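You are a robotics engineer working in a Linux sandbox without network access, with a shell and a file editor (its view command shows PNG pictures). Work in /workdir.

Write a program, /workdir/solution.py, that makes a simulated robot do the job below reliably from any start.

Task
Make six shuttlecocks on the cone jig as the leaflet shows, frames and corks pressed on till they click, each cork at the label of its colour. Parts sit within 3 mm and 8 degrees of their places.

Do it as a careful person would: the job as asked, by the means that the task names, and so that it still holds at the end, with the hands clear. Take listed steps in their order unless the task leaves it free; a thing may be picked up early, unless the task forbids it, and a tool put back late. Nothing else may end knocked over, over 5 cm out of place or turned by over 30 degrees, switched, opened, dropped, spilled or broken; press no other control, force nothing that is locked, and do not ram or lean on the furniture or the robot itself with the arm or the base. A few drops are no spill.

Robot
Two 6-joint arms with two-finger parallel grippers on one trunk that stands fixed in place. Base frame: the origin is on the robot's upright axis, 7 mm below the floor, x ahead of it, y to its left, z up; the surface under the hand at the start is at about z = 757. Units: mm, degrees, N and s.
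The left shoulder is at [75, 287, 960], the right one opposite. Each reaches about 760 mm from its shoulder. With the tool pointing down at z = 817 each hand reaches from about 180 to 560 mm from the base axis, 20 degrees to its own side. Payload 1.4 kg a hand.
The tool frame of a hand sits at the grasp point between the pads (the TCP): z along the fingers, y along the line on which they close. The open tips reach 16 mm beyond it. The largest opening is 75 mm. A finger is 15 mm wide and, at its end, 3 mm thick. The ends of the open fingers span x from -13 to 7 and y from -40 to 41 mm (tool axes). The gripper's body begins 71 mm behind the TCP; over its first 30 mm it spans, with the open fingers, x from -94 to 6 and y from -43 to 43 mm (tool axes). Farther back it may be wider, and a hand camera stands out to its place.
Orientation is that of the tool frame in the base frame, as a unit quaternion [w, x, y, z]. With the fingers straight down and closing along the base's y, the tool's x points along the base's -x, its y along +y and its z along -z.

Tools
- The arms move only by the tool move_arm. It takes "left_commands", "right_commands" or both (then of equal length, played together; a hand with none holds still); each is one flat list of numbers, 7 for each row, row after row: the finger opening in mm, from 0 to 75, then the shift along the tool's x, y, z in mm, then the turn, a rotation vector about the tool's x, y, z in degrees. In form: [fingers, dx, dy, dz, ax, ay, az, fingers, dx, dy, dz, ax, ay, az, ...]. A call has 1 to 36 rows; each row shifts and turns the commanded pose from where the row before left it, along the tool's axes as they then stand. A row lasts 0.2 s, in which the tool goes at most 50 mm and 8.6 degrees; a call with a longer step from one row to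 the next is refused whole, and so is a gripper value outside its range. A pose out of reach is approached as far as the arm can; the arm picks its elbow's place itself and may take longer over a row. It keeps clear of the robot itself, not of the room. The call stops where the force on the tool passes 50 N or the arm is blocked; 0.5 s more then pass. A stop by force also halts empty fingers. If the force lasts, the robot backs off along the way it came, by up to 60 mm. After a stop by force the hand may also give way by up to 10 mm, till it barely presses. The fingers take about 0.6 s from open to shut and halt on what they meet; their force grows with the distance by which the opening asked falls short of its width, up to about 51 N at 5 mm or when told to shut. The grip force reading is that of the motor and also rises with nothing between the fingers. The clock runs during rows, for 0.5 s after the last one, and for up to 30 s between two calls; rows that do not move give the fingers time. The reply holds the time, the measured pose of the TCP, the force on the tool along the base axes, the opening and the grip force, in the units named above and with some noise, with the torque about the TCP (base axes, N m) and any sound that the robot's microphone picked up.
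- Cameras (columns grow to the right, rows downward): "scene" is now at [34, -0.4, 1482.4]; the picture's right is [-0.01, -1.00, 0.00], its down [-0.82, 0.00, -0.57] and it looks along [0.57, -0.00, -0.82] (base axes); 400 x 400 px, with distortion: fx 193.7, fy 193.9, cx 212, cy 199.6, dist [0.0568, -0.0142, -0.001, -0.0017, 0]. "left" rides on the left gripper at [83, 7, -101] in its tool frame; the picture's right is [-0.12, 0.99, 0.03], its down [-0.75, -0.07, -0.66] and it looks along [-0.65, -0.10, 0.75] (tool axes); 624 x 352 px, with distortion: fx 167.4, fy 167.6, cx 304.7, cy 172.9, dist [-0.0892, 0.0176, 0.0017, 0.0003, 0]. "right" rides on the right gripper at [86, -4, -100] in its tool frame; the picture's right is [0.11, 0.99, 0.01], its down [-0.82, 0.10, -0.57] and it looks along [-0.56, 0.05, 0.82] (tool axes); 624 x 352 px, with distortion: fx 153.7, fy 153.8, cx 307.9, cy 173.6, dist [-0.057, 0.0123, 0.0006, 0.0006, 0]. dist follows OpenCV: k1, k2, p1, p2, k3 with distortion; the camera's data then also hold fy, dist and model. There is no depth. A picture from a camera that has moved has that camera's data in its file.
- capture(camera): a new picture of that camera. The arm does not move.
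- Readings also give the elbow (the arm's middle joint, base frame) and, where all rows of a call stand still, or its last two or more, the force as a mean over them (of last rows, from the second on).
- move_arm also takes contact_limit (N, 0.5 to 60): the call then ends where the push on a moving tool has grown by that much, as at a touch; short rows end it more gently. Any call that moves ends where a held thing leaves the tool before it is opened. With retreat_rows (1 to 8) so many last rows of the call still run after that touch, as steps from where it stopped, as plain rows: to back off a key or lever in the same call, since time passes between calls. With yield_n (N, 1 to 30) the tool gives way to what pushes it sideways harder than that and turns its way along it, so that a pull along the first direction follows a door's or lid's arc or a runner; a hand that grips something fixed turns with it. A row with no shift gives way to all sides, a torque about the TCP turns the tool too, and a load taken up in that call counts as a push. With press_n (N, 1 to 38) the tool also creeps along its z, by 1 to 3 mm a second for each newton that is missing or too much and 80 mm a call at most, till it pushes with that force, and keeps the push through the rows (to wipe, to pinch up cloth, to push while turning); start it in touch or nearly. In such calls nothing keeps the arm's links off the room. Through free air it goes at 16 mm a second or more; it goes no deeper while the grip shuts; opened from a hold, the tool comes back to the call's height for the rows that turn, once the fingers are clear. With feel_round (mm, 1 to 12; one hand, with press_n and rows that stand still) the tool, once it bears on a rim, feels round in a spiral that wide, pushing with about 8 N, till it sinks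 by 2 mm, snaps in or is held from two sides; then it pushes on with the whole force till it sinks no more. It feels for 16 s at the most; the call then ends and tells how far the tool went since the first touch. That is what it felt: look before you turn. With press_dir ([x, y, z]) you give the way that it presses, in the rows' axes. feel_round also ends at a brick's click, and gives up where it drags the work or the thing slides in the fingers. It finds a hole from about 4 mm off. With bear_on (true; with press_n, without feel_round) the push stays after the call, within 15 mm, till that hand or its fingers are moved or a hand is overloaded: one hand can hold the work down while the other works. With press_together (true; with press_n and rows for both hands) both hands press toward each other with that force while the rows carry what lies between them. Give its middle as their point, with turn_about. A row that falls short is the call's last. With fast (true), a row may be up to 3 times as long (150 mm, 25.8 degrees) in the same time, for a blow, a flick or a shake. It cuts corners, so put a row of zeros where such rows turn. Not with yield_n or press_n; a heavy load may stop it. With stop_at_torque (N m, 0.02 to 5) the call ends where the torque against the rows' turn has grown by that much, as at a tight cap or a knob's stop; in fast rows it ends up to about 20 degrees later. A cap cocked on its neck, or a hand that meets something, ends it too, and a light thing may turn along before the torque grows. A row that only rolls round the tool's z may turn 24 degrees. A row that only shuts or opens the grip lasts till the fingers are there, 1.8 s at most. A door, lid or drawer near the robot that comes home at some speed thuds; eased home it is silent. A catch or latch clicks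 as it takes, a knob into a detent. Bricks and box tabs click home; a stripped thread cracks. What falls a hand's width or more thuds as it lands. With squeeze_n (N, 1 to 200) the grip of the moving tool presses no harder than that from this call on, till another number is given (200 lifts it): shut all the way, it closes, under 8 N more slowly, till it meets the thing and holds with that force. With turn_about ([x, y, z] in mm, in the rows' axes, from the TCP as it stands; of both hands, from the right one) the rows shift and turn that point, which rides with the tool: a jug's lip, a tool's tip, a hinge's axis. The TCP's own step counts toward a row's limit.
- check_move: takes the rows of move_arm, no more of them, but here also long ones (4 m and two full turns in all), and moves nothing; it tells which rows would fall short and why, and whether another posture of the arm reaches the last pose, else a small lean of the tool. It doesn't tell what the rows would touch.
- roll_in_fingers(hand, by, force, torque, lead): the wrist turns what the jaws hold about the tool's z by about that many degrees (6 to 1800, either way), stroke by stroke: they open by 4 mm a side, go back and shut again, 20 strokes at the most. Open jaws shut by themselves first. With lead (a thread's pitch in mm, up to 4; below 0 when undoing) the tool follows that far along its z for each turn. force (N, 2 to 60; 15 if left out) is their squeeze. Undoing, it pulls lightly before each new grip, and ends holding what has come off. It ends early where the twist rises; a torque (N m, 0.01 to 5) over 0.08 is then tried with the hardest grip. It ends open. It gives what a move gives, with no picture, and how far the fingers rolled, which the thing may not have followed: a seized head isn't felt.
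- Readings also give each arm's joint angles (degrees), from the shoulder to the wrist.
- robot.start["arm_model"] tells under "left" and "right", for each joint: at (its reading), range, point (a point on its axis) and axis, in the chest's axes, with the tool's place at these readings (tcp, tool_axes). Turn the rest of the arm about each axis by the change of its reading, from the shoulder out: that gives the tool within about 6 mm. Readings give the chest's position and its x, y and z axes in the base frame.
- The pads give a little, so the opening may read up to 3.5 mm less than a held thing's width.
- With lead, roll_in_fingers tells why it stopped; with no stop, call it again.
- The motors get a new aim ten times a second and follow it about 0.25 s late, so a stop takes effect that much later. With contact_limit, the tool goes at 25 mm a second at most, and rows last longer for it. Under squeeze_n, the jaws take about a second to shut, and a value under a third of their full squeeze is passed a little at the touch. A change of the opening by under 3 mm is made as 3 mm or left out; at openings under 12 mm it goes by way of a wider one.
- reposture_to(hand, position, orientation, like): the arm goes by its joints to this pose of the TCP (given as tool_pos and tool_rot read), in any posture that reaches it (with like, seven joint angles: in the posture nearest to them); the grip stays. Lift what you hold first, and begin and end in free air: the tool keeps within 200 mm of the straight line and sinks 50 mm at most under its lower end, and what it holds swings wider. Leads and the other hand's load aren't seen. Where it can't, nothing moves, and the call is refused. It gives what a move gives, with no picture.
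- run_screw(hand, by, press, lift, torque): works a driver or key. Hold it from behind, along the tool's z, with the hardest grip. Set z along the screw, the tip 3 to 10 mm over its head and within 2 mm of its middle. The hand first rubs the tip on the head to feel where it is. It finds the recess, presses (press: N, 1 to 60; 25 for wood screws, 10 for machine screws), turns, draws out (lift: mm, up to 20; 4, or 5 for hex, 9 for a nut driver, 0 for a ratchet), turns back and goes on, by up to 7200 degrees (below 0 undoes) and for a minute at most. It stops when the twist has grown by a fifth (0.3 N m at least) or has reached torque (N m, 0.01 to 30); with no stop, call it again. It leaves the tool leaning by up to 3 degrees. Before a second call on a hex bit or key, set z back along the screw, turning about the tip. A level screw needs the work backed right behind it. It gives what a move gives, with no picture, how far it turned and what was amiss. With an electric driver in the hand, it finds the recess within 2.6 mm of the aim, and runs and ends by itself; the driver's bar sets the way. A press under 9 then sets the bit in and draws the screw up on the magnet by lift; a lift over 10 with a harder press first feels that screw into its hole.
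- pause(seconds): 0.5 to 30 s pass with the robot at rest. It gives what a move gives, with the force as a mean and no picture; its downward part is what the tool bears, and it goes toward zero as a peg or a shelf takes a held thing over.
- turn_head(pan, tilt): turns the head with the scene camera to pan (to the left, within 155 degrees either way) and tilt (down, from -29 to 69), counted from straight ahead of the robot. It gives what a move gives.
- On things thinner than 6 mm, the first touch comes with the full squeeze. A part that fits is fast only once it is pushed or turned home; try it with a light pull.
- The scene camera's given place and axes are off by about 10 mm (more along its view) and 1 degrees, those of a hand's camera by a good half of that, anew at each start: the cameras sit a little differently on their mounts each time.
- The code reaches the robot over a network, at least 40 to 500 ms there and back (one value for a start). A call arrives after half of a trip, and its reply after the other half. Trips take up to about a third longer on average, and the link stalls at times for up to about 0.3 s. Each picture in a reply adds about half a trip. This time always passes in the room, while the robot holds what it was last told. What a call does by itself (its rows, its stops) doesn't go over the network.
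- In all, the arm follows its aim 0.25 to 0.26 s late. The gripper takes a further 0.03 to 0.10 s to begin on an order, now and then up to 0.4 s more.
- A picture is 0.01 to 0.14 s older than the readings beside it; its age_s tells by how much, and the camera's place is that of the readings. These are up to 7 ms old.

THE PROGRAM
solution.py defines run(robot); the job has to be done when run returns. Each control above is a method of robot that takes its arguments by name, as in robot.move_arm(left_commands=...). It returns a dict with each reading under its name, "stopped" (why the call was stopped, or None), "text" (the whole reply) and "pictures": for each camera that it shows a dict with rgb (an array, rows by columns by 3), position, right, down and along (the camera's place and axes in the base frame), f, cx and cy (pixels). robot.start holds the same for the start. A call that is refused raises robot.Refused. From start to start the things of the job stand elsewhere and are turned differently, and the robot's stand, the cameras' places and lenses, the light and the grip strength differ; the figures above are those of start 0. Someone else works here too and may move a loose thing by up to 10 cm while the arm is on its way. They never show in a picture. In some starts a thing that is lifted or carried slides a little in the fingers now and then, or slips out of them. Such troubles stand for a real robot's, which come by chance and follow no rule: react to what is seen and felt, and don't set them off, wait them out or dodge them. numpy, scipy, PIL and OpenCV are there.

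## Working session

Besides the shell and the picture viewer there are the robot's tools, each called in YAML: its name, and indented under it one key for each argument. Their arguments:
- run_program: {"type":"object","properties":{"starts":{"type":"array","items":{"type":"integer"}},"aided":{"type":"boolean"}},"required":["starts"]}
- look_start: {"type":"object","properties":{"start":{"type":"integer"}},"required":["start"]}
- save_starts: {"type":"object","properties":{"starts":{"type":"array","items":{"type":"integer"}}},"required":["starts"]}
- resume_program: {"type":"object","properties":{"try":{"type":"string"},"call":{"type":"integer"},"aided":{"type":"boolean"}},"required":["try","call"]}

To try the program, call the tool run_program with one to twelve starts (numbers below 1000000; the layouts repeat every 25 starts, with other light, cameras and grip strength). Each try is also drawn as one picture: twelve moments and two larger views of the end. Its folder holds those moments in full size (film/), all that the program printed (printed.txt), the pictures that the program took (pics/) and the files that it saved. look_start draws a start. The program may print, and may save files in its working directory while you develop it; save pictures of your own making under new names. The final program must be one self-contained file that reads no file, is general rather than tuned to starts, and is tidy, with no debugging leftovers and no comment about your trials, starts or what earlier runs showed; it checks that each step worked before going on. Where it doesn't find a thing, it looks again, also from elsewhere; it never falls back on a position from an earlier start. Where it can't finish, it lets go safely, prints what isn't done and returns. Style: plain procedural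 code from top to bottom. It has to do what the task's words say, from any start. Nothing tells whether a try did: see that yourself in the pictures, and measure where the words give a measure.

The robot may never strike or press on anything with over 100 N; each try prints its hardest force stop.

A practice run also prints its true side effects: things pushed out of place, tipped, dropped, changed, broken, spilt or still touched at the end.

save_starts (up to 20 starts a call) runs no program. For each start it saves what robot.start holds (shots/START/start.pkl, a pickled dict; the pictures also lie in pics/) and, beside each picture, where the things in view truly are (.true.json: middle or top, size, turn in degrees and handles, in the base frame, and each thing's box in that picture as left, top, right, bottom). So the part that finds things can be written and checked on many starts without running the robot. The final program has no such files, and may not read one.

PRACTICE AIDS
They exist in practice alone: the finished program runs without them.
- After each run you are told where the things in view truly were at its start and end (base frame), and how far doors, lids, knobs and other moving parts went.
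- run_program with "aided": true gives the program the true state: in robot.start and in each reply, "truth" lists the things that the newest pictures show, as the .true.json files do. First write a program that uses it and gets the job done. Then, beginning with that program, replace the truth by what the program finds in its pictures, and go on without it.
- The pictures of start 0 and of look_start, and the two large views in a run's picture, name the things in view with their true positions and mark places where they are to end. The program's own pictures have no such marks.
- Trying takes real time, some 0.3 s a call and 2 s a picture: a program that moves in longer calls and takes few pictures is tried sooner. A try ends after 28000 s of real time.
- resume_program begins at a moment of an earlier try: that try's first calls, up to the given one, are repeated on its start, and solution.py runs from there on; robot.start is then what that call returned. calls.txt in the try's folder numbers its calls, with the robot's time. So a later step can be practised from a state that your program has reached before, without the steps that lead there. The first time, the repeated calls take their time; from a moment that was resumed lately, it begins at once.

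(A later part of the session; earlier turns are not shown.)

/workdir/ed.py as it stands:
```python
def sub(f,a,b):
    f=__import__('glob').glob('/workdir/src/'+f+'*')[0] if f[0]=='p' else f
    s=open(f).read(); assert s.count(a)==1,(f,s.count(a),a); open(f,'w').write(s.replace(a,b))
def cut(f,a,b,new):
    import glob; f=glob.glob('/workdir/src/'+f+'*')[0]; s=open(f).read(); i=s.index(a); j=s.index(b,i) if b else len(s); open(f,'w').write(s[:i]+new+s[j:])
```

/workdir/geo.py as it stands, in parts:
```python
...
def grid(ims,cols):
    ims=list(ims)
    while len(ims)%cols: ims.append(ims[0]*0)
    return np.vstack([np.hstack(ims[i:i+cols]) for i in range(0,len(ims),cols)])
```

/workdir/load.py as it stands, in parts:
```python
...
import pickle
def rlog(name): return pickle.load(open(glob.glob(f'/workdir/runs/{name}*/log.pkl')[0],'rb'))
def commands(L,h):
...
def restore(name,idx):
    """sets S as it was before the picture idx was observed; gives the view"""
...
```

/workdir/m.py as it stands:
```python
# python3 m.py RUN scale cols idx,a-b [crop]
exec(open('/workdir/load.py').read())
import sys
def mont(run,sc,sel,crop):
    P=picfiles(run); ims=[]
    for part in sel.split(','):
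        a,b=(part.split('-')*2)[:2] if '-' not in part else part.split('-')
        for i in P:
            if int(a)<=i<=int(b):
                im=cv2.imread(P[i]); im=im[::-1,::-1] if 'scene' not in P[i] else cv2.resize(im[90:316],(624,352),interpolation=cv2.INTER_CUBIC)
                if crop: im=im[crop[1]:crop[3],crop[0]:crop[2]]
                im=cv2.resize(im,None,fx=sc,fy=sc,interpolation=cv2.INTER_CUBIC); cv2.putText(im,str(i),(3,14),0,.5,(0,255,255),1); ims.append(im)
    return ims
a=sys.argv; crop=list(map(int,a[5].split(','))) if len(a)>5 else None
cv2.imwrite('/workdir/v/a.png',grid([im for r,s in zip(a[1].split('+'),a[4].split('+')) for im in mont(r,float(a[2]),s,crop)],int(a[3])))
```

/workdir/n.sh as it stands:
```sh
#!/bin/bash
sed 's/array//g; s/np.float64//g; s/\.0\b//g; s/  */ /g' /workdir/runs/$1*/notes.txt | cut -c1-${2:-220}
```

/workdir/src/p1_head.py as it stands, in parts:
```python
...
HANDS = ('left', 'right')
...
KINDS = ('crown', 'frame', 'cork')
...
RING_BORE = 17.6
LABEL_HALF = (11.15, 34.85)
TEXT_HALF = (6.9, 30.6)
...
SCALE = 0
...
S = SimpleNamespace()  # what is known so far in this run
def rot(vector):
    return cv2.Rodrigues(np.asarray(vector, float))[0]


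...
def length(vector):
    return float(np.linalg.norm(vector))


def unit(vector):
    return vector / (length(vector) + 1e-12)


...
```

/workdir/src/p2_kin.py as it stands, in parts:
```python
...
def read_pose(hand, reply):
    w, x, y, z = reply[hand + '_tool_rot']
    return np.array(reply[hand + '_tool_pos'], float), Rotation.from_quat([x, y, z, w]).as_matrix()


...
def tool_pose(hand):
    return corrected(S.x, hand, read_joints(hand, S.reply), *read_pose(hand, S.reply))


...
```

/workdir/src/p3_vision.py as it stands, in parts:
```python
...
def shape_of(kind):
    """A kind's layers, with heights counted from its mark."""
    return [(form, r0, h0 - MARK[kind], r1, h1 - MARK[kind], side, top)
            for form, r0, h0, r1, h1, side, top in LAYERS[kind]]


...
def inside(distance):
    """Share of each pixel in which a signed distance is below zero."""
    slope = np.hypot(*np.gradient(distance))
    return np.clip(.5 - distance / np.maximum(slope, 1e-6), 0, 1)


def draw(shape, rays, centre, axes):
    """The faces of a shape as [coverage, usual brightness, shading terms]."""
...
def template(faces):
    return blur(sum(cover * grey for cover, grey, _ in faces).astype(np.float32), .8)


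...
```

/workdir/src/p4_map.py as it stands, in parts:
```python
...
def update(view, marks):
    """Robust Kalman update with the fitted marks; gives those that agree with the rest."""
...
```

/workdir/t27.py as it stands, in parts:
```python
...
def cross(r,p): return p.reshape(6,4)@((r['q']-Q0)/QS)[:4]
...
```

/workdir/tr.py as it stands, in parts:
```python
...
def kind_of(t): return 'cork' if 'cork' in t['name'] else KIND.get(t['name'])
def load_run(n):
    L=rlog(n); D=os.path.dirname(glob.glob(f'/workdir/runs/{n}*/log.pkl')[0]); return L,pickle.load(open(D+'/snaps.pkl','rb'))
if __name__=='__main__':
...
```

```bash
cd /workdir && sed -i 's#{name}\*/log.pkl#{name}/log.pkl#g' load.py && sed -i 's#{n}\*/log.pkl#{n}/log.pkl#g' tr.py && sed -i 's#\$1\*/notes#$1/notes#' n.sh && python3 tr.py 017_start23 24 33 m; ./n.sh 017_start23 | head -4; python3 tr.py 017_start5 237 244 m;  python3 tr.py 017_start19 256 293 m; python3 - <<'E'
exec(open('/workdir/load.py').read())
for n,i in (('017_start23',30),('017_start5',242),('017_start19',272)):
    L=rlog(n); print(L[i][2]['stopped'])
E
```

```text
    25 [496.9 319.2 823.2] [ 0.5 -0.2  0.1] 58.0  
26 l tcp [485.7 324.7  79.2] tilt 12 op 58.0 foot - | crown[496 318 764] t0 crown[500 424 764] t0
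    27 [496.  319.  802.5] [ 0.4 -0.4  0.4] 58.0  
28 l tcp [485.  325.   57.7] tilt 12 op 58.0 foot - | crown[496 318 764] t0 crown[500 424 764] t0
    29 [496.1 319.4 788.8] [ 6.4  0.9 -1.4] 58.0  
    30 [496.2 318.8 789.8] [-2.5 -1.   2.4] 40.1  stopped in row 1 (left hand): the force on the too
31 l tcp [485.6 324.4  45. ] tilt 12 op 40.1 foot [486.4 324.6   1. ] | crown[497 319 765] t0 crown[500 424 764] t0
    32 [495.  319.5 808.3] [ 0.7  0.3 -1.3] 40.1  
    33 [560.4 206.1 847. ] [-1.  -0.9  0. ] 40.1  
[29] pick crown left 12 [486.3 324.4] off [ 0.1 0.6 -0.8]
[30] STOP stopped in row 1 (left hand): the force on the tool passed its limit a
[31] held 0.40 [ 0.4 -0. 0. ]
[37] peck 0 [-0.5 0.6 8.5] [-1.2 0.8 0.9]
    237 [496.9 336.6 824.6] [-0.6 -0.5 -0.5] 53.5  
238 l tcp [498.  336.   84.8] tilt 16 op 53.5 foot - | frame[497 337 760] t0 crown[527  89 774] t0
    239 [496.3 336.4 803.6] [ 3.3  0.7 -0.5] 16.5  
240 l tcp [497.3 335.6  63.7] tilt 16 op 16.5 foot - | frame[497 337 760] t0 crown[527  89 774] t0
    241 [495.9 337.1 789.6] [1.4 0.6 0.7] 16.5  
    242 [496.1 337.4 790.6] [-2.3  0.3  4.2] 9.2  stopped in row 1 (left hand): the force on the too
243 l tcp [497.  336.3  50.5] tilt 16 op 9.2 foot [498.8 336.6   0.5] | frame[497 337 760] t0 crown[527  89 774] t0
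    244 [494.8 336.8 807.6] [ 0.5  0.4 -0.6] 9.2  
    256 [ 389.8 -324.1  779.9] [-0.8  0.   0.1] 42.9  
    257 [ 389.7 -324.6  780. ] [-0.1  0.4  0.7] 26.2  
258 r tcp [ 388.5 -320.5   15.5] tilt 32 op 26.2 foot [ 395.  -320.9   -2.3] | cork[ 410 -249  772] t0 cork[ 491 -339  772] t0
    259 [ 387.8 -323.6  803.6] [-0.8 -0.2 -2.5] 26.2  
    260 [552.   19.6 897.5] [-0.6 -0.3 -0.7] 26.2  
261 r tcp [554.4  17.  129.9] tilt 31 op 26.2 foot [560.5  21.4 112.3] | crown[562  20 796] t0 frame[468  11 834] t0
    262 [551.4  21.4 888.3] [-1.5 -0.9  0.3] 26.2  
263 r tcp [555.2  17.8 120.6] tilt 32 op 26.2 foot [561.4  22.3 103.1] | crown[562  20 796] t0 frame[468  11 834] t0
    264 [551.1  18.9 878.4] [-0.1  0.2  0.6] 26.2  
    265 [550.8  18.4 876.8] [1.5 1.2 5.8] 26.2  
    266 [550.2  17.9 875.1] [-0.6  0.1  9.8] 26.2  
    267 [548.8  17.2 872.4] [ 1.   1.3 14.3] 26.2  
    268 [548.1  17.2 870.7] [-3.6 -1.8 16.8] 26.2  
    269 [546.7  16.1 867.3] [ 1.   0.6 21.1] 26.2  
    270 [545.   17.2 866.1] [ 0.8  0.4 23.9] 26.2  
    271 [538.8  11.3 852.9] [ 2.1  2.  25.2] 26.6  
    272 [504.1 -11.9 795.9] [-8.4 -6.4 -0.8] 26.6  stopped in row 1 (right hand): the force on the to
    273 [549.9  20.1 899.7] [1.6 1.3 1.4] 26.6  
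274 r tcp [552.1  15.9 131.6] tilt 30 op 26.6 foot [557.9  20.1 113.9] | crown[562  20 796] t0 frame[468  12 834] t0
    275 [548.3  17.7 885.3] [8.5 6.6 0.8] 26.6  
276 r tcp [551.9  14.6 118.5] tilt 31 op 26.6 foot [559.4  19.8  97.8] | crown[562  20 796] t0 frame[468  12 834] t0
    277 [546.9  19.  893.5] [-0.4 -0.3 -1.1] 26.6  
278 r tcp [550.   15.3 125.2] tilt 31 op 26.6 foot [559.7  22.  100.3] | crown[562  20 796] t0 frame[468  12 834] t0
    279 [547.7  18.4 896.1] [-1.5 -2.  -1.7] 26.6  
280 r tcp [551.   15.1 128.2] tilt 32 op 26.6 foot [560.8  21.9 103.5] | crown[562  20 796] t0 frame[468  12 834] t0
    281 [542.4  17.  877.9] [-3.  -2.2 -1. ] 26.6  
    282 [525.7   5.4 850.2] [ 0.1 -0.2  0.8] 26.6  
    283 [540.2  15.5 871.1] [-0.5 -0.4 -0.5] 26.6  
    284 [547.4  18.8 908.4] [-0.2  0.4  1.5] 26.6  
285 r tcp [551.   15.2 140.9] tilt 32 op 26.6 foot [560.8  22.2 116.1] | crown[562  20 796] t0 frame[468  12 834] t0
    286 [547.3  17.9 891.1] [-1.6 -0.6 -0.1] 26.6  
287 r tcp [550.5  14.5 123.5] tilt 31 op 26.6 foot [560.3  21.3  98.7] | crown[562  20 796] t0 frame[468  12 834] t0
    288 [547.4  19.  893.3] [1.7 0.1 0.8] 26.6  
289 r tcp [550.8  15.4 125.6] tilt 32 op 26.6 foot [560.7  22.2 100.8] | crown[562  20 796] t0 frame[468  12 834] t0
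    290 [543.3  15.7 875.8] [ 0.3  0.2 -0.4] 26.6  
    291 [524.8   3.5 845.2] [-3.3 -2.5 -0.3] 26.6  
    292 [541.1  14.1 869. ] [ 0.2  0.5 -1.7] 26.6  
    293 [ 388.3 -342.5  814.1] [-1.7  0.6  0. ] 26.6  
stopped in row 1 (left hand): the force on the tool passed its limit at 50 N (the readings are from after the stop); the commanded pose is now the measured one
stopped in row 1 (left hand): the force on the tool passed its limit at 50 N (the readings are from after the stop); the commanded pose is now the measured one
stopped in row 1 (right hand): the force on the tool passed its limit at 83 N (the readings are from after the stop); the commanded pose is now the measured one
```

```bash
cd /workdir && python3 tr.py 017_start3 263 312 | cut -c1-150; ./n.sh 017_start18 | sed -n '/^\[29[0-9]\]/p;/^\[3[0-2][0-9]\]/p'; python3 tr.py 017_start18 290 330 | cut -c1-150; python3 m.py 017_start3 2 3 266,269,274,286,301,303 230,60,400,260
```

```text
264 r tcp [ 443.2 -302.4   85.9] tilt 12 op 54.5 foot - | frame[ 448 -307  772] t0 cork[ 359 -320  764] t0
266 r tcp [ 443.2 -302.8   64. ] tilt 12 op 16.3 foot - | frame[ 448 -307  772] t0 cork[ 359 -320  764] t0
269 r tcp [ 444.3 -305.5   53.8] tilt 13 op 9.7 foot [ 447.2 -306.     3.4] | frame[ 452 -312  778] t7 cork[ 359 -320  764] t0
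272 r tcp [419.2 -59.5 122.3] tilt 12 op 9.4 foot [420.7 -58.3  71.9] | frame[427 -61 846] t5 crown[424 -61 786] t0
274 r tcp [418.4 -58.2 107.3] tilt 12 op 9.4 foot [420.1 -57.   56.9] | frame[426 -60 831] t5 crown[424 -61 786] t0
276 r tcp [417.1 -59.1 101.5] tilt 12 op 9.4 foot [418.6 -57.7  51.1] | frame[425 -61 825] t5 crown[425 -61 787] t5
278 r tcp [418.4 -58.5 107.7] tilt 12 op 9.4 foot [420.1 -57.1  57.3] | frame[426 -60 831] t5 crown[424 -62 786] t0
280 r tcp [418.1 -58.8 101.6] tilt 12 op 9.4 foot [419.7 -57.5  51.2] | frame[426 -61 825] t5 crown[425 -62 787] t5
282 r tcp [419.8 -57.6 107.9] tilt 12 op 9.4 foot [421.6 -56.4  57.5] | frame[427 -60 831] t5 crown[424 -62 786] t0
284 r tcp [417.9 -58.8 101.6] tilt 12 op 9.4 foot [419.4 -57.5  51.2] | frame[425 -61 825] t5 crown[425 -61 787] t4
286 r tcp [417.1 -59.1 106.6] tilt 12 op 9.4 foot [418.8 -57.9  56.2] | frame[424 -61 830] t5 crown[424 -62 786] t0
301 r tcp [418.3 -58.9 122.4] tilt 12 op 9.4 foot [419.9 -57.6  72. ] | frame[425 -61 846] t4 crown[424 -62 786] t0
303 r tcp [418.7 -58.1 107.5] tilt 12 op 9.4 foot [420.5 -56.7  57.1] | frame[426 -60 831] t4 crown[424 -62 786] t0
312 r tcp [415.7 -60.6 128.7] tilt 11 op 34.5 foot - | frame[424 -62 820] t0 crown[424 -62 786] t0
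[294] pick frame left 16 [366.2 232.6] off [-1.6 0.4 -1.6]
[296] held 0.50 [0.1 0.1 0. ]
[302] peck 0 [-0.1 0.3 8.9] [-1.2 0.7 1.1]
[313] press 39.00 False [ -6.5 1.8 -17.5] [1.41, -0.72, 37.5] 0.00 None
[319] peck 0 [0.1 0.6 8.3] [-1.7 -0.8 0.2]
[324] press 21.00 True [-2.3 1.1 -6.2] [-1.53, 0.14, 20.22] 0.00 None
[328] fitted frame -45.00 0.00 [(0.6)]
291 l tcp [363.3 233.2  88.7] tilt 16 op 61.8 foot - | frame[363 229 778] t0 frame[504 165 832] t0
293 l tcp [365.4 233.4  67.5] tilt 16 op 18.8 foot - | frame[363 229 778] t0 frame[504 165 832] t0
296 l tcp [363.5 233.1  53.5] tilt 16 op 11.0 foot [366.4 232.5  -1.5] | frame[363 229 778] t0 crown[504 165 793] t0
299 l tcp [496.6  68.2 133.8] tilt 16 op 11.0 foot [499.4  66.7  78.8] | frame[496  63 857] t0 crown[496  63 793] t0
301 l tcp [496.4  67.8 118. ] tilt 16 op 11.0 foot [499.2  66.5  63. ] | frame[496  63 842] t0 crown[496  63 793] t0
316 l tcp [497.   68.2 136.2] tilt 16 op 11.0 foot [500.   66.6  81.2] | frame[497  62 860] t3 crown[497  63 793] t0
318 l tcp [496.9  68.7 117.9] tilt 16 op 11.0 foot [499.6  67.6  62.9] | frame[497  63 842] t3 crown[497  63 793] t0
328 l tcp [494.7  67.4 140.7] tilt 15 op 39.0 foot - | frame[496  63 832] t0 crown[496  63 793] t0
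```

View /workdir/v/a.png

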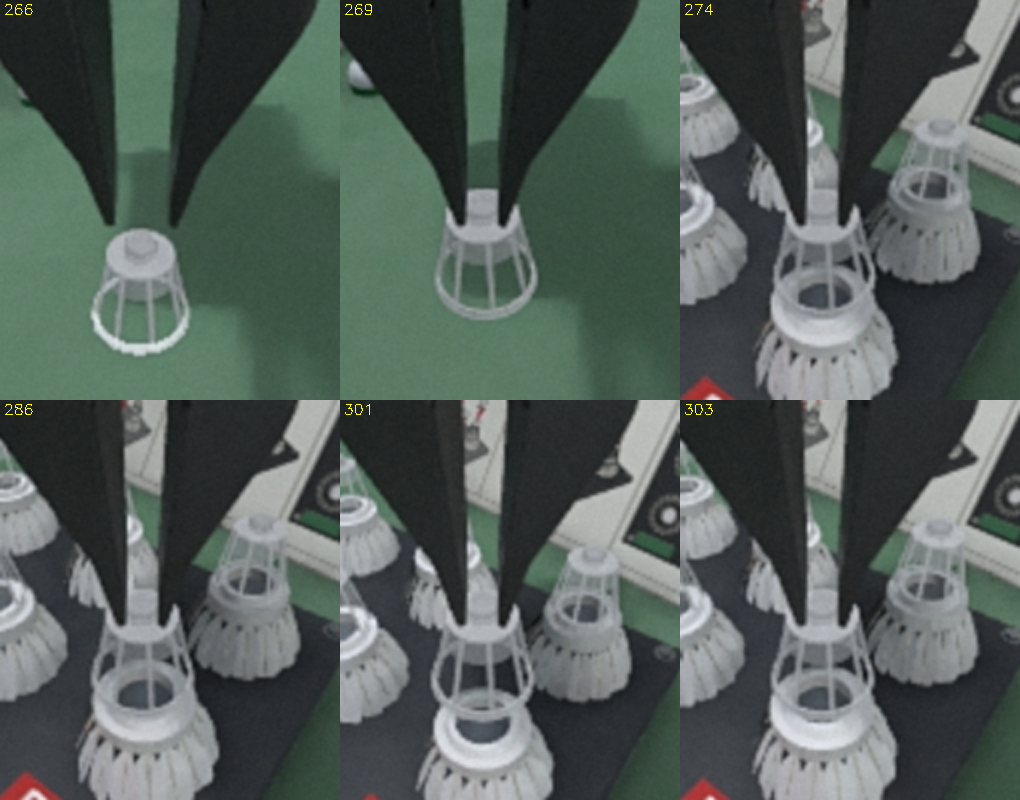

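```bash
cd /workdir && cat > t35.py <<'E'
exec(open('/workdir/tr.py').read().split("if __name__")[0])
R={}
for n in sys.argv[1:]:
    L,SN=load_run(n); I=sorted(SN)
    for a,i in zip(I,I[1:]):
        st=pickle.loads(SN[i])
        if st['held'] and not pickle.loads(SN[a])['held']:
            vars(S).update(st); h=L[i][1]['camera']
            j=max(k for k in range(a,i) if L[k][0]=='move_arm' and L[k][1][h+'_commands'][0]>0)
            p,_=tool_pose(h); T=min([t for t in L[i][2]['truth'] if kind_of(t)],key=lambda t:length(np.array(t['centre'][:2])-p[:2]))
            R.setdefault(S.held.part.kind,[]).append((length(read_pose(h,L[i-1][2])[0]-read_pose(h,L[j][2])[0]),T['tilt'] if length(np.array(T['centre'][:2])-p[:2])<25 else 0,S.held.width/S.x[0],L[i-1][2][h+'_grasp_force']))
for k,v in R.items():
    v=np.array(v); print(k,len(v),'jump',np.median(v[:,0]).round(1),np.sort(v[:,0])[-8:],'tilt',np.sort(v[:,1])[-8:],'width',np.percentile(v[:,2],[0,50,100]),'force',np.percentile(v[:,3],[0,50,100]))
E
python3 t35.py 017_start{1,3,5,8,16,18,19,23}
```

```text
crown 53 jump 0.7 [1.2 1.2 1.3 1.4 1.7 2.1 4.9 5.6] tilt [0. 0. 0. 0. 0. 1. 1. 1.] width [39.2 40.1 40.8] force [50.5 54.  58.5]
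frame 47 jump 0.5 [1.1 1.2 1.2 1.3 1.4 1.6 1.9 6.6] tilt [0. 0. 0. 1. 1. 1. 1. 7.] width [ 9.7 10.  10.3] force [50.4 53.9 58.4]
cork 66 jump 0.3 [0.9 0.9 0.9 1.  1.  1.  1.1 1.6] tilt [0. 0. 0. 0. 0. 0. 0. 1.] width [24.8 25.5 25.9] force [50.5 54.1 58.6]
```

```bash
cd /workdir && cat ov.py; python3 tr.py 017_start23 114 153 | cut -c1-150; python3 tr.py 017_start23 362 367 | cut -c1-150;  python3 tr.py 017_start19 338 343 | cut -c1-150;
```

```text
# python3 ov.py scale cols RUN:idx,idx ... [crop]
exec(open('/workdir/load.py').read())
import sys
np.set_printoptions(precision=1)
_update=update
def update(view,marks):
    global LAST; LAST=marks; return _update(view,marks)
def overlay(n,i,sc,quiet=False):
    v=restore(n,i); before=tool_pose(v.camera)[0] if v.camera!='scene' else 0; f=free_pixels(v)
    if S.held and v.camera!='scene': follow_held(v,f)
    f0=f.copy(); ag=observe(v,f)
    im=cv2.resize(v.rgb[...,::-1].astype(np.uint8),None,fx=sc,fy=sc,interpolation=cv2.INTER_CUBIC)
    def hull(shape,c,a,col): cv2.polylines(im,[cv2.convexHull(np.round(((outline(v.lens,shape,c,a)+.5)*sc-.5)*8).astype(np.int32))],True,col,1,cv2.LINE_AA,3)
    eye,ax=camera_pose(S.x,v); txt=[]
    for m in LAST:
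        c=(mark_places(S.x,[m])[0]-eye)@ax; hull(m.shape,c,ax.T@rot([0,0,S.x[JIG][2]]),(0,255,0) if any(m is a for a in ag) else (0,0,255))
        r=m.fit.centre-c; txt.append('%s%d d%.0f s%.2f r%.1f/%.1f'%(m.shape[0][0][:2],len(m.shape),length(c),m.fit.score,length(np.cross(r,unit(c))),r@unit(c)))
    if S.held and v.camera!='scene':
        p,R=tool_pose(v.camera); k=S.held.part.kind; hull(shape_of(k),(p+R@(S.held.foot+MARK[k]*S.x[0]*S.held.axes[:,2])-eye)@ax,ax.T@R@S.held.axes,(255,255,0))
    if not quiet: print(n,i,'moved',(tool_pose(v.camera)[0]-before) if v.camera!='scene' else '','; '.join(txt))
    return im[::-1,::-1] if v.camera!='scene' else im
if __name__=='__main__':
    sc=float(sys.argv[1]); crop=[int(int(v)*sc) for v in sys.argv[-1].split(',')] if ':' not in sys.argv[-1] else None; ims=[]
    for a in sys.argv[3:]:
        if ':' in a:
            n,I=a.split(':')
            for i in I.split(','):
                im=overlay(n,int(i),sc); im=(im[crop[1]:crop[3],crop[0]:crop[2]] if crop else im).copy(); cv2.putText(im,n[4:]+':'+i,(3,14),0,.5,(0,255,255)); ims.append(im)
    cv2.imwrite('/workdir/v/a.png',grid(ims,int(sys.argv[2])))
116 r tcp [478.2  10.8  94.2] tilt 16 op 57.8 foot - | crown[485   9 779] t0 crown[575  16 779] t0
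119 l tcp [322.3   3.1  81.1] tilt 12 op 57.2 foot - | frame[ 348 -124  764] t0 frame[357 140 764] t0
120 l tcp [323.    3.5  81.2] tilt 12 op 57.2 foot - | frame[ 348 -124  764] t0 frame[357 140 764] t0
124 l tcp [276.8 430.1  78.9] tilt 12 op 57.2 foot - | crown[287 431 764] t0 frame[289 314 764] t0
126 l tcp [278.3 429.5  57.8] tilt 12 op 57.2 foot - | crown[287 431 764] t0 frame[289 314 764] t0
129 l tcp [278.6 430.4  44.5] tilt 12 op 40.8 foot [279.7 430.9   0.4] | crown[288 431 764] t0 frame[289 314 764] t0
132 l tcp [462.6 202.7 102.2] tilt 12 op 40.8 foot [463.7 202.4  58.1] | crown[470 199 822] t0 crown[559 207 779] t0
134 l tcp [462.7 202.   67.2] tilt 12 op 40.8 foot [464.  201.9  23.1] | crown[470 199 787] t0 crown[559 207 779] t0
138 l tcp [460.4 202.6  90.7] tilt 11 op 57.8 foot - | crown[469 200 779] t0 crown[559 207 779] t0
141 r tcp [ 457.  -144.5   80.1] tilt 28 op 57.8 foot - | crown[ 447 -146  770] t114 frame[435 -97 764] t0
142 r tcp [ 457.8 -143.4   80.2] tilt 28 op 57.8 foot - | crown[ 447 -146  770] t114 frame[435 -97 764] t0
147 l tcp [ 448.5 -132.4   80.8] tilt 28 op 57.8 foot - | crown[ 447 -146  770] t114 frame[435 -97 764] t0
148 l tcp [ 448.9 -131.7   80.9] tilt 28 op 57.8 foot - | crown[ 447 -146  770] t114 frame[435 -97 764] t0
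152 r tcp [ 457.7 -143.9   79.8] tilt 28 op 57.8 foot - | crown[ 447 -146  770] t114 frame[435 -97 764] t0
153 r tcp [ 457.9 -143.9   79.9] tilt 28 op 57.8 foot - | crown[ 447 -146  770] t114 frame[435 -97 764] t0
363 r tcp [ 714.6 -189.4   37.2] tilt 48 op 40.9 foot - | cork[ 720 -196  756] t0 cork[ 693 -326  756] t0
365 r tcp [ 710.5 -191.8   32.2] tilt 48 op 40.9 foot - | cork[ 720 -196  756] t0 cork[ 693 -326  756] t0
367 r tcp [ 711.8 -186.8   35.9] tilt 48 op 40.9 foot - | cork[ 720 -196  756] t0 cork[ 693 -326  756] t0
339 r tcp [ 720.9 -222.    69.6] tilt 48 op 60.0 foot - | cork[ 728 -223  772] t0 cork[ 754 -156  772] t0
341 r tcp [ 720.7 -221.3   34.9] tilt 48 op 42.9 foot - | cork[ 728 -223  772] t0 cork[ 754 -156  772] t0
343 r tcp [ 722.1 -220.1   38.1] tilt 48 op 42.9 foot - | cork[ 728 -223  772] t0 cork[ 754 -156  772] t0
```

```bash
cd /workdir && ./n.sh 017_start23 | sed -n '/^\[[6-8][0-9]\]/p'; python3 tr.py 017_start23 60 82 m | cut -c1-150; python3 m.py 017_start23 1 3 69,72,77,120,141,147 112,0,512,352
```

```text
[67] pick crown right 56 [720. -43.7] off [ 0.3 0.5 -0.5]
[69] HELD UNFIT None None
[77] set down [320. 0. 0.] False
[83] pick crown left 28 [489.8 427. ] off [ 0.8 -0.3 0.1]
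[85] held 0.40 [-0.7 0.4 -0.2]
60 r tcp [697.7 -52.9 116.5] tilt 56 op 57.0 foot - | crown[724 -52 764] t0 frame[ 573 -123  764] t0
    61 [715.4 -44.9 815.4] [ 7.2  2.6 -1.2] 57.0  
62 r tcp [712.1 -46.5  57.9] tilt 56 op 57.0 foot - | crown[724 -52 764] t0 cork[ 720 -196  756] t0
    63 [715.2 -46.  810.7] [-15.3  -5.4   2.2] 57.0  
64 r tcp [711.5 -47.2  53.4] tilt 56 op 57.0 foot - | crown[724 -52 764] t0 cork[ 720 -196  756] t0
    65 [714.5 -47.9 808.1] [ 1.3  0.9 -0.7] 57.0  
66 r tcp [711.2 -49.1  51.2] tilt 56 op 57.0 foot - | crown[724 -52 764] t0 cork[ 720 -196  756] t0
    67 [716.4 -47.6 799.1] [-11.6  -4.5   1.1] 57.0  
    68 [716.7 -47.5 799.6] [2.  0.7 0.1] 39.8  
69 r tcp [713.3 -48.5  42.4] tilt 56 op 39.8 foot [720.4 -43.4   0.6] | crown[725 -51 765] t1 cork[ 720 -196  756] t0
    70 [716.2 -48.4 815. ] [ 0.6  0.5 -0.5] 39.8  
    71 [312.6   2.  825. ] [-1.1  1.1 -0.1] 39.7  
72 r tcp [314.   -7.3  66.3] tilt 56 op 39.7 foot [319.5  -0.8  24.4] | crown[324  -1 790] t2 frame[ 348 -124  764] t0
    73 [312.7   3.9 807.8] [-1.3 -1.5  0.8] 39.7  
    74 [313.3   5.4 799.5] [ 0.3  0.7 -0.1] 39.7  
    75 [312.5   6.3 799.3] [ 0.  -0.1  0.1] 57.8  
    76 [312.3   4.5 863.1] [ 0.4 -0.8 -1.3] 57.8  
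77 r tcp [313.7  -5.8 105.9] tilt 56 op 57.8 foot - | crown[330  -5 827] t3 frame[ 348 -124  764] t0
    78 [ 258.2 -405.1 1064. ] [-1.   0.7 -2.3] 57.8  
    79 [496.2 426.3 826.7] [-1.2 -0.1  0.2] 57.3  
80 l tcp [485.9 425.7  80.7] tilt 28 op 57.3 foot - | crown[500 424 764] t0 crown[287 431 764] t0
    81 [496.2 424.5 803.4] [-0.5  0.1 -0.4] 57.3  
82 l tcp [486.5 424.7  57.4] tilt 28 op 57.3 foot - | crown[500 424 764] t0 crown[287 431 764] t0
```

View /workdir/v/a.png

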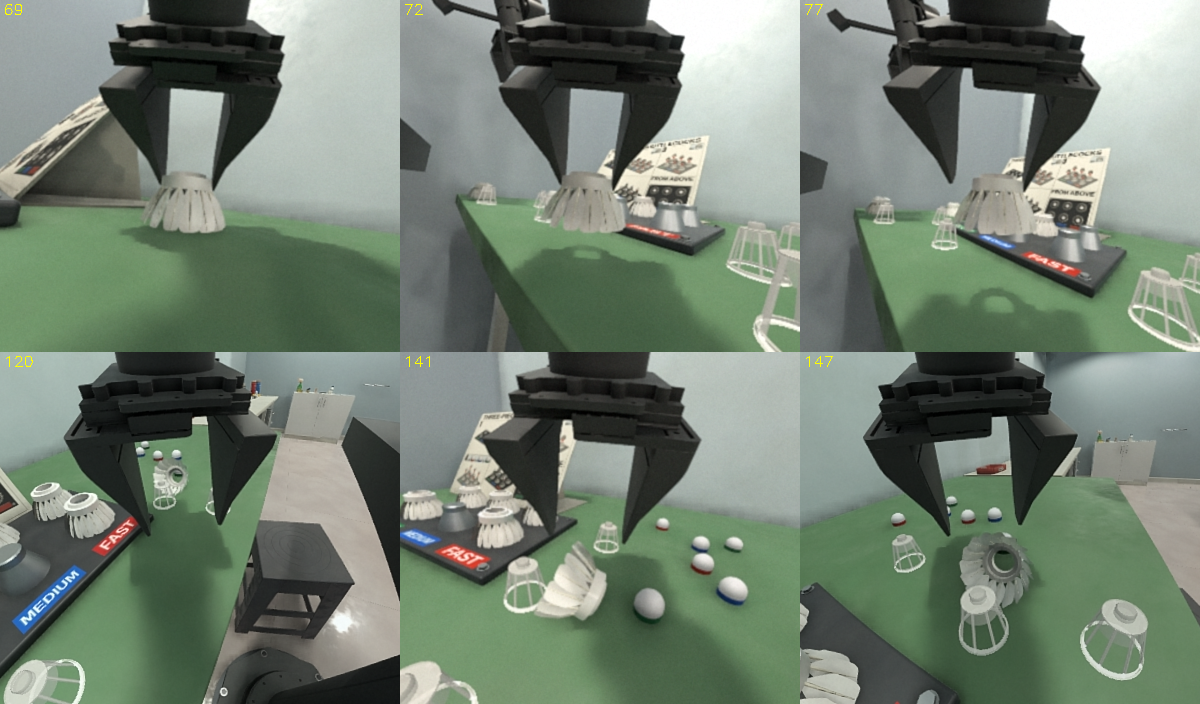

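```bash
cd /workdir && python3 ov.py 2 3 017_start23:363,365,367 017_start19:339,341,343 220,100,420,260 | cut -c1-200
```

```text
017_start23 363 moved [ 0.1 -0.1  0.3] 
017_start23 365 moved [ 0.  -0.   0.1] 
017_start23 367 moved [ 0.  -0.   0.1] 
017_start19 339 moved [-0.3 -0.1 -0.4] dr2 d145 s0.71 r0.0/1.7; dr2 d189 s0.78 r0.0/-1.2
017_start19 341 moved [ 0.1 -0.3  0.1] dr2 d178 s0.76 r0.0/-1.0
017_start19 343 moved [-0.1  0.3 -0.2] dr2 d178 s0.76 r0.0/-0.8
```

View /workdir/v/a.png

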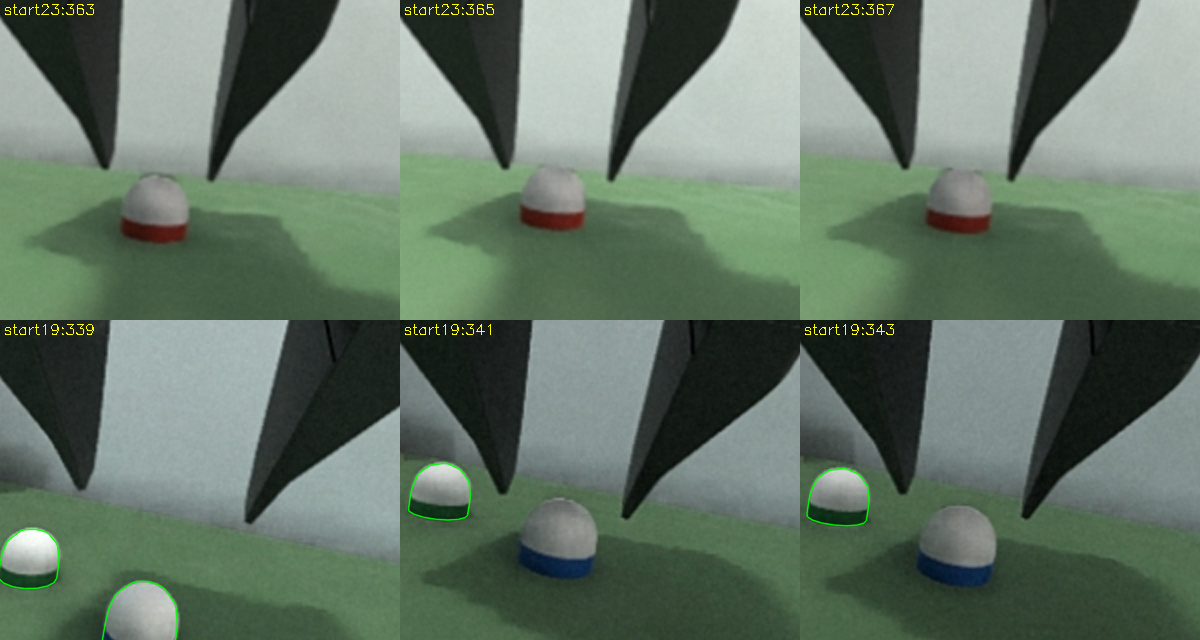

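```bash
cd /workdir && cp -r src old/src017 && python3 - <<'E'
from ed import sub, cut
cut('p3', "def draw(shape, rays, centre, axes):", "def template(faces):", '''def draw(shape, rays, centre, axes):
    """The faces of a shape as [coverage, usual brightness, shading terms]."""
    eye = (-(centre @ axes) / S.x[SCALE]).astype(np.float32)
    rays = rays @ axes.astype(np.float32)
    dx, dy, dz = np.moveaxis(rays, 2, 0)
    if shape[0][0] == 'label':
        x, y = eye[0] - dx * eye[2] / np.minimum(dz, -.02), eye[1] - dy * eye[2] / np.minimum(dz, -.02)
        label, text = (inside(x - a) * inside(-x - a) * inside(np.abs(y) - b) for a, b in (LABEL_HALF, TEXT_HALF))
        return [[label - text, 1., [y / LABEL_HALF[1]]], [text, .7, [y / LABEL_HALF[1]]]]
    level, steep = np.hypot(dx, dy) + 1e-6, np.maximum(np.abs(dz), .06)
    miss = np.abs(eye[0] * dy - eye[1] * dx) / level
    nearest = eye[2] - dz * (eye[0] * dx + eye[1] * dy) / level ** 2
    slant, above = (level / steep) ** 2, eye[2] > 0
    across = unit(np.float32([eye[1], -eye[0], 0]))

    def circle(r, h):
        return inside(np.hypot(miss, (h - nearest) * level / steep) - r)

    def offsets(r, h):
        start = eye - np.float32([0, 0, h])
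        offset = (start - rays * (rays @ start)[..., None]) / r
        return offset @ across, offset @ np.cross(unit(start), across)

    layers = []
    for form, r0, h0, r1, h1, side, top in shape if above else shape[::-1]:
        taper = (r1 - r0) / (h1 - h0)
        h = np.clip(nearest + taper * miss / np.sqrt(slant * np.maximum(slant - taper ** 2, 1e-12)), h0, h1)
        cover = circle(r0 + taper * (h - h0), h)
        u, v = np.clip(offsets((r0 + r1) / 2, h1 if form == 'dome' else (h0 + h1) / 2), -1.5, 1.5)
        if form == 'well':
            cover = circle(r1, h1)
            through = np.minimum(cover, circle(r0, h0))
            new = [[cover - through, side, [u]], [through, top, [v]]]
        elif form == 'ring':
            cover = np.maximum(cover - np.minimum(circle(RING_BORE, h0), circle(RING_BORE, h1)), 0)
            new = [[cover, side, [u, v]]]
        elif form == 'ribs':
            new = [[cover * (1 - layers[-1][0][0]), side, [u * u]]]
            cover = 0
        elif form == 'dome':
            cover = np.maximum(cover, inside(np.hypot(u, v) - 1) * inside(-v - .5 - 2 * steep))
            new = [[cover, side, [u, v, np.sqrt(np.maximum(1.05 - u * u - v * v, .05))]]]
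        elif form == 'skirt':
            new = [[cover, side, [u, v, u * u]]]
        else:
            lid = np.minimum(circle(r1, h1) if above else circle(r0, h0), cover)
            new = [[cover - lid, side, [u]], [lid, top, [u, v]]]
        for face in sum(layers, []):
            face[0] = face[0] * (1 - cover)
        layers.append(new)
    return sum(layers if above else layers[::-1], [])


''')
sub('p4', """(length(centre) < (480 if view.camera in HANDS else 1500) and unit(centre) @ axes[:, 2] < -.17
""", """(length(centre) < (480 if view.camera in HANDS else 1500)
                      and (unit(centre) @ axes[:, 2] < -.17 or bool(mark.part) and length(centre) < 220)
""")
E
grep -n "def template" -B3 src/p3_vision.py; python3 ov.py 2 3 017_start23:363,365,367,66 017_start19:341,343 220,100,420,260 | cut -c1-200
cat > t36.py <<'E'
exec(open('/workdir/load.py').read())
v=restore('017_start19',341); ims=[]
for k in KINDS:
    for a in (10,50,80,88,95,115,150,175):
        c=np.array([0,0,130.]); ax=rot([np.radians(180-a),0,0]); ax=rot([np.radians(180-a),0,0])
        ims.append(cv2.resize(np.dstack([np.clip(template(draw(shape_of(k),v.lens.rays[125:235,255:355],c,ax))*200+40,0,255).astype(np.uint8)]*3),None,fx=1.3,fy=1.3))
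cv2.imwrite('v/b.png',grid(ims,8))
E
python3 t36.py
```

```text
126-    return sum(layers if above else layers[::-1], [])
127-
128-
129:def template(faces):
017_start23 363 moved [ 0.1 -0.1  0.3] 
017_start23 365 moved [ 0.  -0.   0.1] 
017_start23 367 moved [ 0.  -0.   0.1] 
017_start23 66 moved [ 0.3 -0.3  0.4] sk4 d141 s0.40 r0.0/3.8
017_start19 341 moved [ 0.1 -0.   0.2] 
017_start19 343 moved [0.  0.1 0.1] 
```

View /workdir/v/b.png

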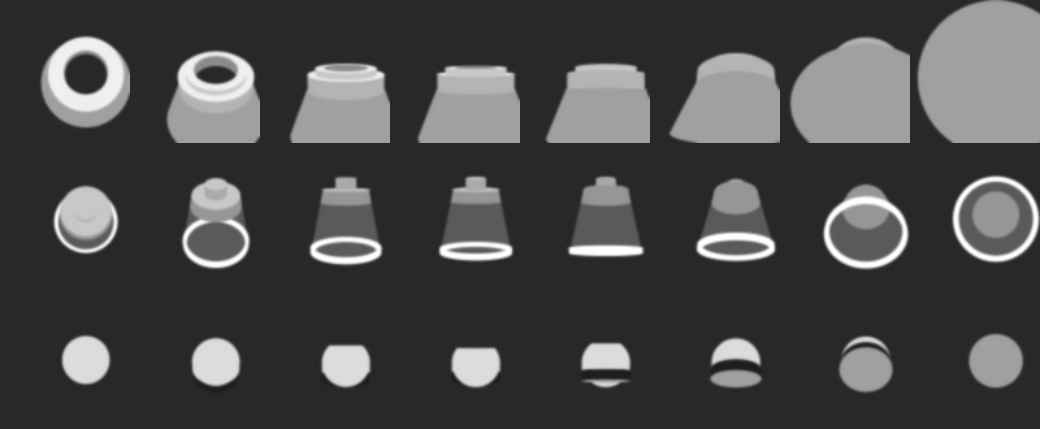

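```bash
cd /workdir && python3 - <<'E'
from ed import sub, cut
sub('p3', "inside(-v - .5 - 2 * steep))", "inside(v - .15))")
E
python3 ov.py 2 3 017_start23:363,365,367,66 017_start19:341,343 220,100,420,260 | cut -c1-200; ls -t t*.py | head -12; grep -l LAYERS t*.py; cat ds.py; ls ds
```

```text
017_start23 363 moved [-0.2  0.3 -0.1] dr2 d139 s0.72 r0.1/-0.9; dr2 d173 s0.91 r0.0/-0.2
017_start23 365 moved [-0.3 -0.3 -0.5] dr2 d142 s0.76 r0.1/0.1; dr2 d174 s0.90 r0.1/-0.2
017_start23 367 moved [-0.7 -0.1 -1.3] dr2 d141 s0.73 r0.1/-0.5; dr2 d176 s0.90 r0.0/0.1
017_start23 66 moved [ 0.3 -0.3  0.4] sk4 d141 s0.40 r0.0/3.8
017_start19 341 moved [ 0.1 -0.3  0.1] dr2 d131 s0.73 r0.1/-0.6; dr2 d178 s0.91 r0.0/-0.6
017_start19 343 moved [-0.1  0.3 -0.2] dr2 d131 s0.79 r0.0/0.2; dr2 d178 s0.91 r0.0/0.2
t36.py
t35.py
tr.py
t34.py
t33.py
t32.py
t31.py
t30.py
t29.py
t28.py
t27.py
t25.py
# true camera poses for the pictures of aided runs -> ds/RUN.pkl
import os; os.environ['OMP_NUM_THREADS']=os.environ['OPENBLAS_NUM_THREADS']='1'
exec(open('/workdir/tr.py').read().split("if __name__")[0]); cv2.setNumThreads(1)
def true_world(L,SN):
    z0=np.mean([t['foot_top_z'][0] for t in L[0][2]['truth']])
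    vars(S).update(pickle.loads(SN[max(SN)])); A=[];B=[]
    for n,kw,d in L:
        for t in d.get('truth') or []:
            if kind_of(t)=='crown' and t['tilt']==0 and abs(t['foot_top_z'][0]-z0-14.2*S.x[0])<1.3:
                for s in S.seats:
                    if length(seat_place(S.x,s,0)[:2]-t['centre'][:2])<30: A.append((s.row,s.column)); B.append(t['centre'][:2])
    A=np.array(A);B=np.array(B); U=np.unique(A,axis=0); V=np.array([np.median(B[(A==u).all(1)],0) for u in U])
    a=U@[1,1j];b=V@[1,1j]; k=np.vdot(a-a.mean(),b-b.mean())/np.vdot(a-a.mean(),a-a.mean()); o=b.mean()-k*a.mean(); sc=abs(k)
    H={'crown':20,'frame':20.3,'cork':11.5}
    z0=np.mean([v for t in L[0][2]['truth'] for v in (t['foot_top_z'][0],t['centre'][2]-H[kind_of(t)]*sc,t['foot_top_z'][1]-2*H[kind_of(t)]*sc)])
    return z0,sc,np.array([o.real,o.imag,np.angle(k)])
def pnp(eye,ax,P,F,prior=(15,.08)):
    e0,a0=eye.copy(),ax.copy(); W=[]
    for f in F:
        d=length(f.centre); u=f.centre/d; W.append(np.linalg.inv(np.linalg.cholesky(f.spread[:3,:3]+.2**2*np.eye(3))))
    for it in range(12):
        J=[];r=[]
        for p,f,w in zip(P,F,W):
            res=w@(f.centre-(p-eye)@ax); k=1/np.sqrt(1+res@res/(5 if it>3 else 100)); v=p-eye
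            J.append(k*w@ax.T@np.c_[-np.eye(3),np.cross(np.eye(3),v)*-1*-1*-1*-1 if 0 else -np.cross(np.eye(3),v).T]); r.append(k*res)
        s=np.r_[[prior[0]]*3,[prior[1]]*3]; J.append(np.diag(1/s)); r.append(np.r_[e0-eye,turn_of(a0@ax.T)]/s)
        J=np.vstack(J); r=np.concatenate(r); C=np.linalg.inv(J.T@J); m=C@J.T@r; eye=eye+m[:3]; ax=rot(m[3:])@ax
    return eye,ax,C
def true_marks(d,z0,sc,jig,tcp):
    x=S.x.copy(); x[0]=sc; x[JIG]=jig; M=[]
    for t in d['truth']:
        k=kind_of(t)
        if k and t['tilt']==0 and abs(t['foot_top_z'][0]-z0)<1.2: M.append((k,shape_of(k),np.r_[t['centre'][:2],MARK[k]*sc]))
    for s in S.seats:
        M.append(('st%d'%s.level,stack_shape(s.level),on_jig(x,[s.row,s.column,SEATED['crown']+MARK['crown']])) if s.level else ('cone',shape_of('cone'),on_jig(x,[s.row,s.column,PLATE_TOP+MARK['cone']])))
    return M+[('label',shape_of('label'),on_jig(x,[LABEL_ROW,c,PLATE_TOP])) for c in CONE_COLUMNS]
def fit_all(v,free,M,eye,ax,turn,radius):
    free=free.copy(); out=[]; A=ax.T@rot([0,0,turn])
    for k,sh,p in sorted(M,key=lambda m:length(m[2]-eye)):
        c=(p-eye)@ax
        if c[2]<.2*length(c): continue
        if length(c)<480 and unit(c)@A[:,2]<-.17 and np.all(np.abs(pixel(v.lens,c)-v.lens.size/2)<v.lens.size/2-8):
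            f=fit(v,free,sh,SEARCH(v,free,sh,c,A,radius) if radius else c,A)
            if recognised(sh,f): out.append((k,p,f))
        if k!='label': hide(free,outline(v.lens,sh,c,A),1)
    return out
SEARCH=lambda v,free,sh,c,A,r: search(v,sh,c,A,r)
if __name__=='__main__':
  for n in sys.argv[1:]:
    L,SN=load_run(n); z0,sc,jig=true_world(L,SN); rows=[]; run_=0
    for i in sorted(SN):
        h=L[i][1]['camera']
        if h=='scene': continue
        st=pickle.loads(SN[i]); run_=run_+1 if st['held'] else 0
        if run_>5: continue
        v=restore(n,i)
        if i<25: S.x=pickle.loads(SN[min(k for k in SN if k>24)])['x']
        free=free_pixels(v)
        if S.held: follow_held(v,free)
        eye,ax=camera_pose(S.x,v); G=rot([0,0,jig[2]-S.x[JIG][2]]); eye=G@(eye-np.r_[S.x[JIG][:2],0])+np.r_[jig[:2],0]; ax=G@ax
        M=true_marks(L[i][2],z0,sc,jig,None); mount=mount_of(h,S.x[ARM[h]][MOUNT]); S.x[0]=sc
        for radius in (16,4,0):
            o=fit_all(v,free,M,eye,ax,jig[2],radius); eye,ax,C=pnp(eye,ax,[a[1] for a in o],[a[2] for a in o])
        rows.append(dict(i=i,h=h,eye=eye,ax=ax,C=C,fits=o,q=v.joints,cam=(v.place,v.axes),given=S.mount[h],mount=mount,held=S.held.part.kind if S.held else None,op=v.opening))
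    pickle.dump(dict(z0=z0,sc=sc,jig=jig,rows=rows),open(f'/workdir/ds/{n}.pkl','wb')); print(n,len(rows),round(z0,1),round(sc,3),flush=True)
016_start0.pkl
016_start1.pkl
016_start2.pkl
016_start3.pkl
016_start4.pkl
016_start5.pkl
016_start7.pkl
016_start8.pkl
```

```bash
cd /workdir && cat t25.py; (python3 ds.py 017_start1 017_start8 > /tmp/a.txt & python3 ds.py 017_start16 017_start19; wait; cat /tmp/a.txt)
```

```text
exec(open('/workdir/t24.py').read().split("if __name__")[0])
def cart_fit(rows,h,extra):
    mp,ma=rows[0]['mount']; global UPPER_ARM,FOREARM
    def res(p):
        x=np.zeros(112); x[ARM[h]][:21]=p[:21]; o=[]
        for r in rows:
            q=r['q']; x[ARM[h]][21:27]=extra(r,p[23:]); pl,ax=corrected(x,h,q,*r['read']); sw=rot([0,0,q[0]]); pl=pl+p[21]*(sw@rot([0,q[1],0]))[:,2]+p[22]*(sw@rot([0,q[1]+q[2]-np.pi/2,0]))[:,0]
            o.append(np.r_[r['eye']-pl-ax@(mp+p[15:18]),turn_of(r['ax']@(ax@rot(p[18:21])@ma).T)])
        return np.array(o)
    sg=np.r_[np.sqrt(np.diag(prior_spread()))[ARM[h]][:21],LINK,LINK,np.radians([.7]*globals().get("NE",1))]; p=np.zeros(len(sg)); W=[]
    for r in rows:
        J=jac(h,r['q']); J[:3]=J[:3]*1000+np.cross(J[3:].T,r['read'][1]@mp).T; r['J']=J
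        W.append(np.linalg.inv(np.linalg.cholesky(r['C']+J@np.diag(np.radians([.5,.04,.04,.08,.08,.1])**2)@J.T)))
    W=np.array(W)
    for it in range(4):
        r0=res(p); J=W@np.stack([(res(p+s)-r0)*100 for s in np.diag(sg*.01)],-1); J=J.reshape(-1,len(sg)); r0=np.einsum('nij,nj->ni',W,r0); k=np.repeat(1/(1+(r0**2).sum(1)/12),6) if it else np.ones(r0.size); r0=r0.ravel()
        p=p-sg*np.linalg.solve(J.T*k@J+np.eye(len(sg)),J.T*k@r0+p/sg)
    R=res(p); chi=(np.einsum('nij,nj->ni',W,R)**2).sum(1)
    Q=np.diag(np.radians([1,.3,.3,.5,.5,.5])**2); dq=np.degrees([Q@r['J'].T@np.linalg.solve(r['C']+r['J']@Q@r['J'].T,e) for r,e in zip(rows,R)])
    return p,dq,chi
if __name__=='__main__':
  ims=[]
  for f in sorted(glob.glob('ds/016*.pkl')):
    for h in HANDS:
        rows=rows_of(f,h); LINK=1e-3; p,d,chi0=cart_fit(rows,h,lambda r,p:0); LINK=2; p,d,chi=cart_fit(rows,h,lambda r,p:0)
        print(f[7:-4],h[0],'chi %.1f %.1f'%(chi0.mean(),chi.mean()),'sd',d.std(0),'mount',p[15:18],'link',p[21:23])
        if f[-5]+h[0] in('0r','2r','7l','5r','8r','1r'): ims.append(plot(list(d.T),700,200,f[7:-4]+h+' j1 r j2 b j3 g j4 k j5 o j6 m',(-1.2,1.2)))
        pickle.dump((rows,d),open('/tmp/dq_%s_%s.pkl'%(f[7:-4],h),'wb'))
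  cv2.imwrite('v/a.png',grid(ims,2)[...,::-1])Traceback (most recent call last):
  File "/workdir/ds.py", line 59, in <module>
    if S.held: follow_held(v,free)
               ~~~~~~~~~~~^^^^^^^^
  File "/workdir/src/p8_job.py", line 37, in follow_held
    slide = max(np.arange(-3, 10, .25), key=lambda slide: (
        likeness_to(held.imprint, view, (held.slid + slide) * outward) - max(.02 * slide, -.08 * slide)))
  File "/workdir/src/p8_job.py", line 38, in <lambda>
    likeness_to(held.imprint, view, (held.slid + slide) * outward) - max(.02 * slide, -.08 * slide)))
                ^^^^^^^^^^^^
AttributeError: 'types.SimpleNamespace' object has no attribute 'imprint'
Traceback (most recent call last):
  File "/workdir/ds.py", line 59, in <module>
    if S.held: follow_held(v,free)
               ~~~~~~~~~~~^^^^^^^^
  File "/workdir/src/p8_job.py", line 37, in follow_held
    slide = max(np.arange(-3, 10, .25), key=lambda slide: (
  File "/workdir/src/p8_job.py", line 38, in <lambda>
    likeness_to(held.imprint, view, (held.slid + slide) * outward) - max(.02 * slide, -.08 * slide)))
                ^^^^^^^^^^^^
AttributeError: 'types.SimpleNamespace' object has no attribute 'imprint'
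```

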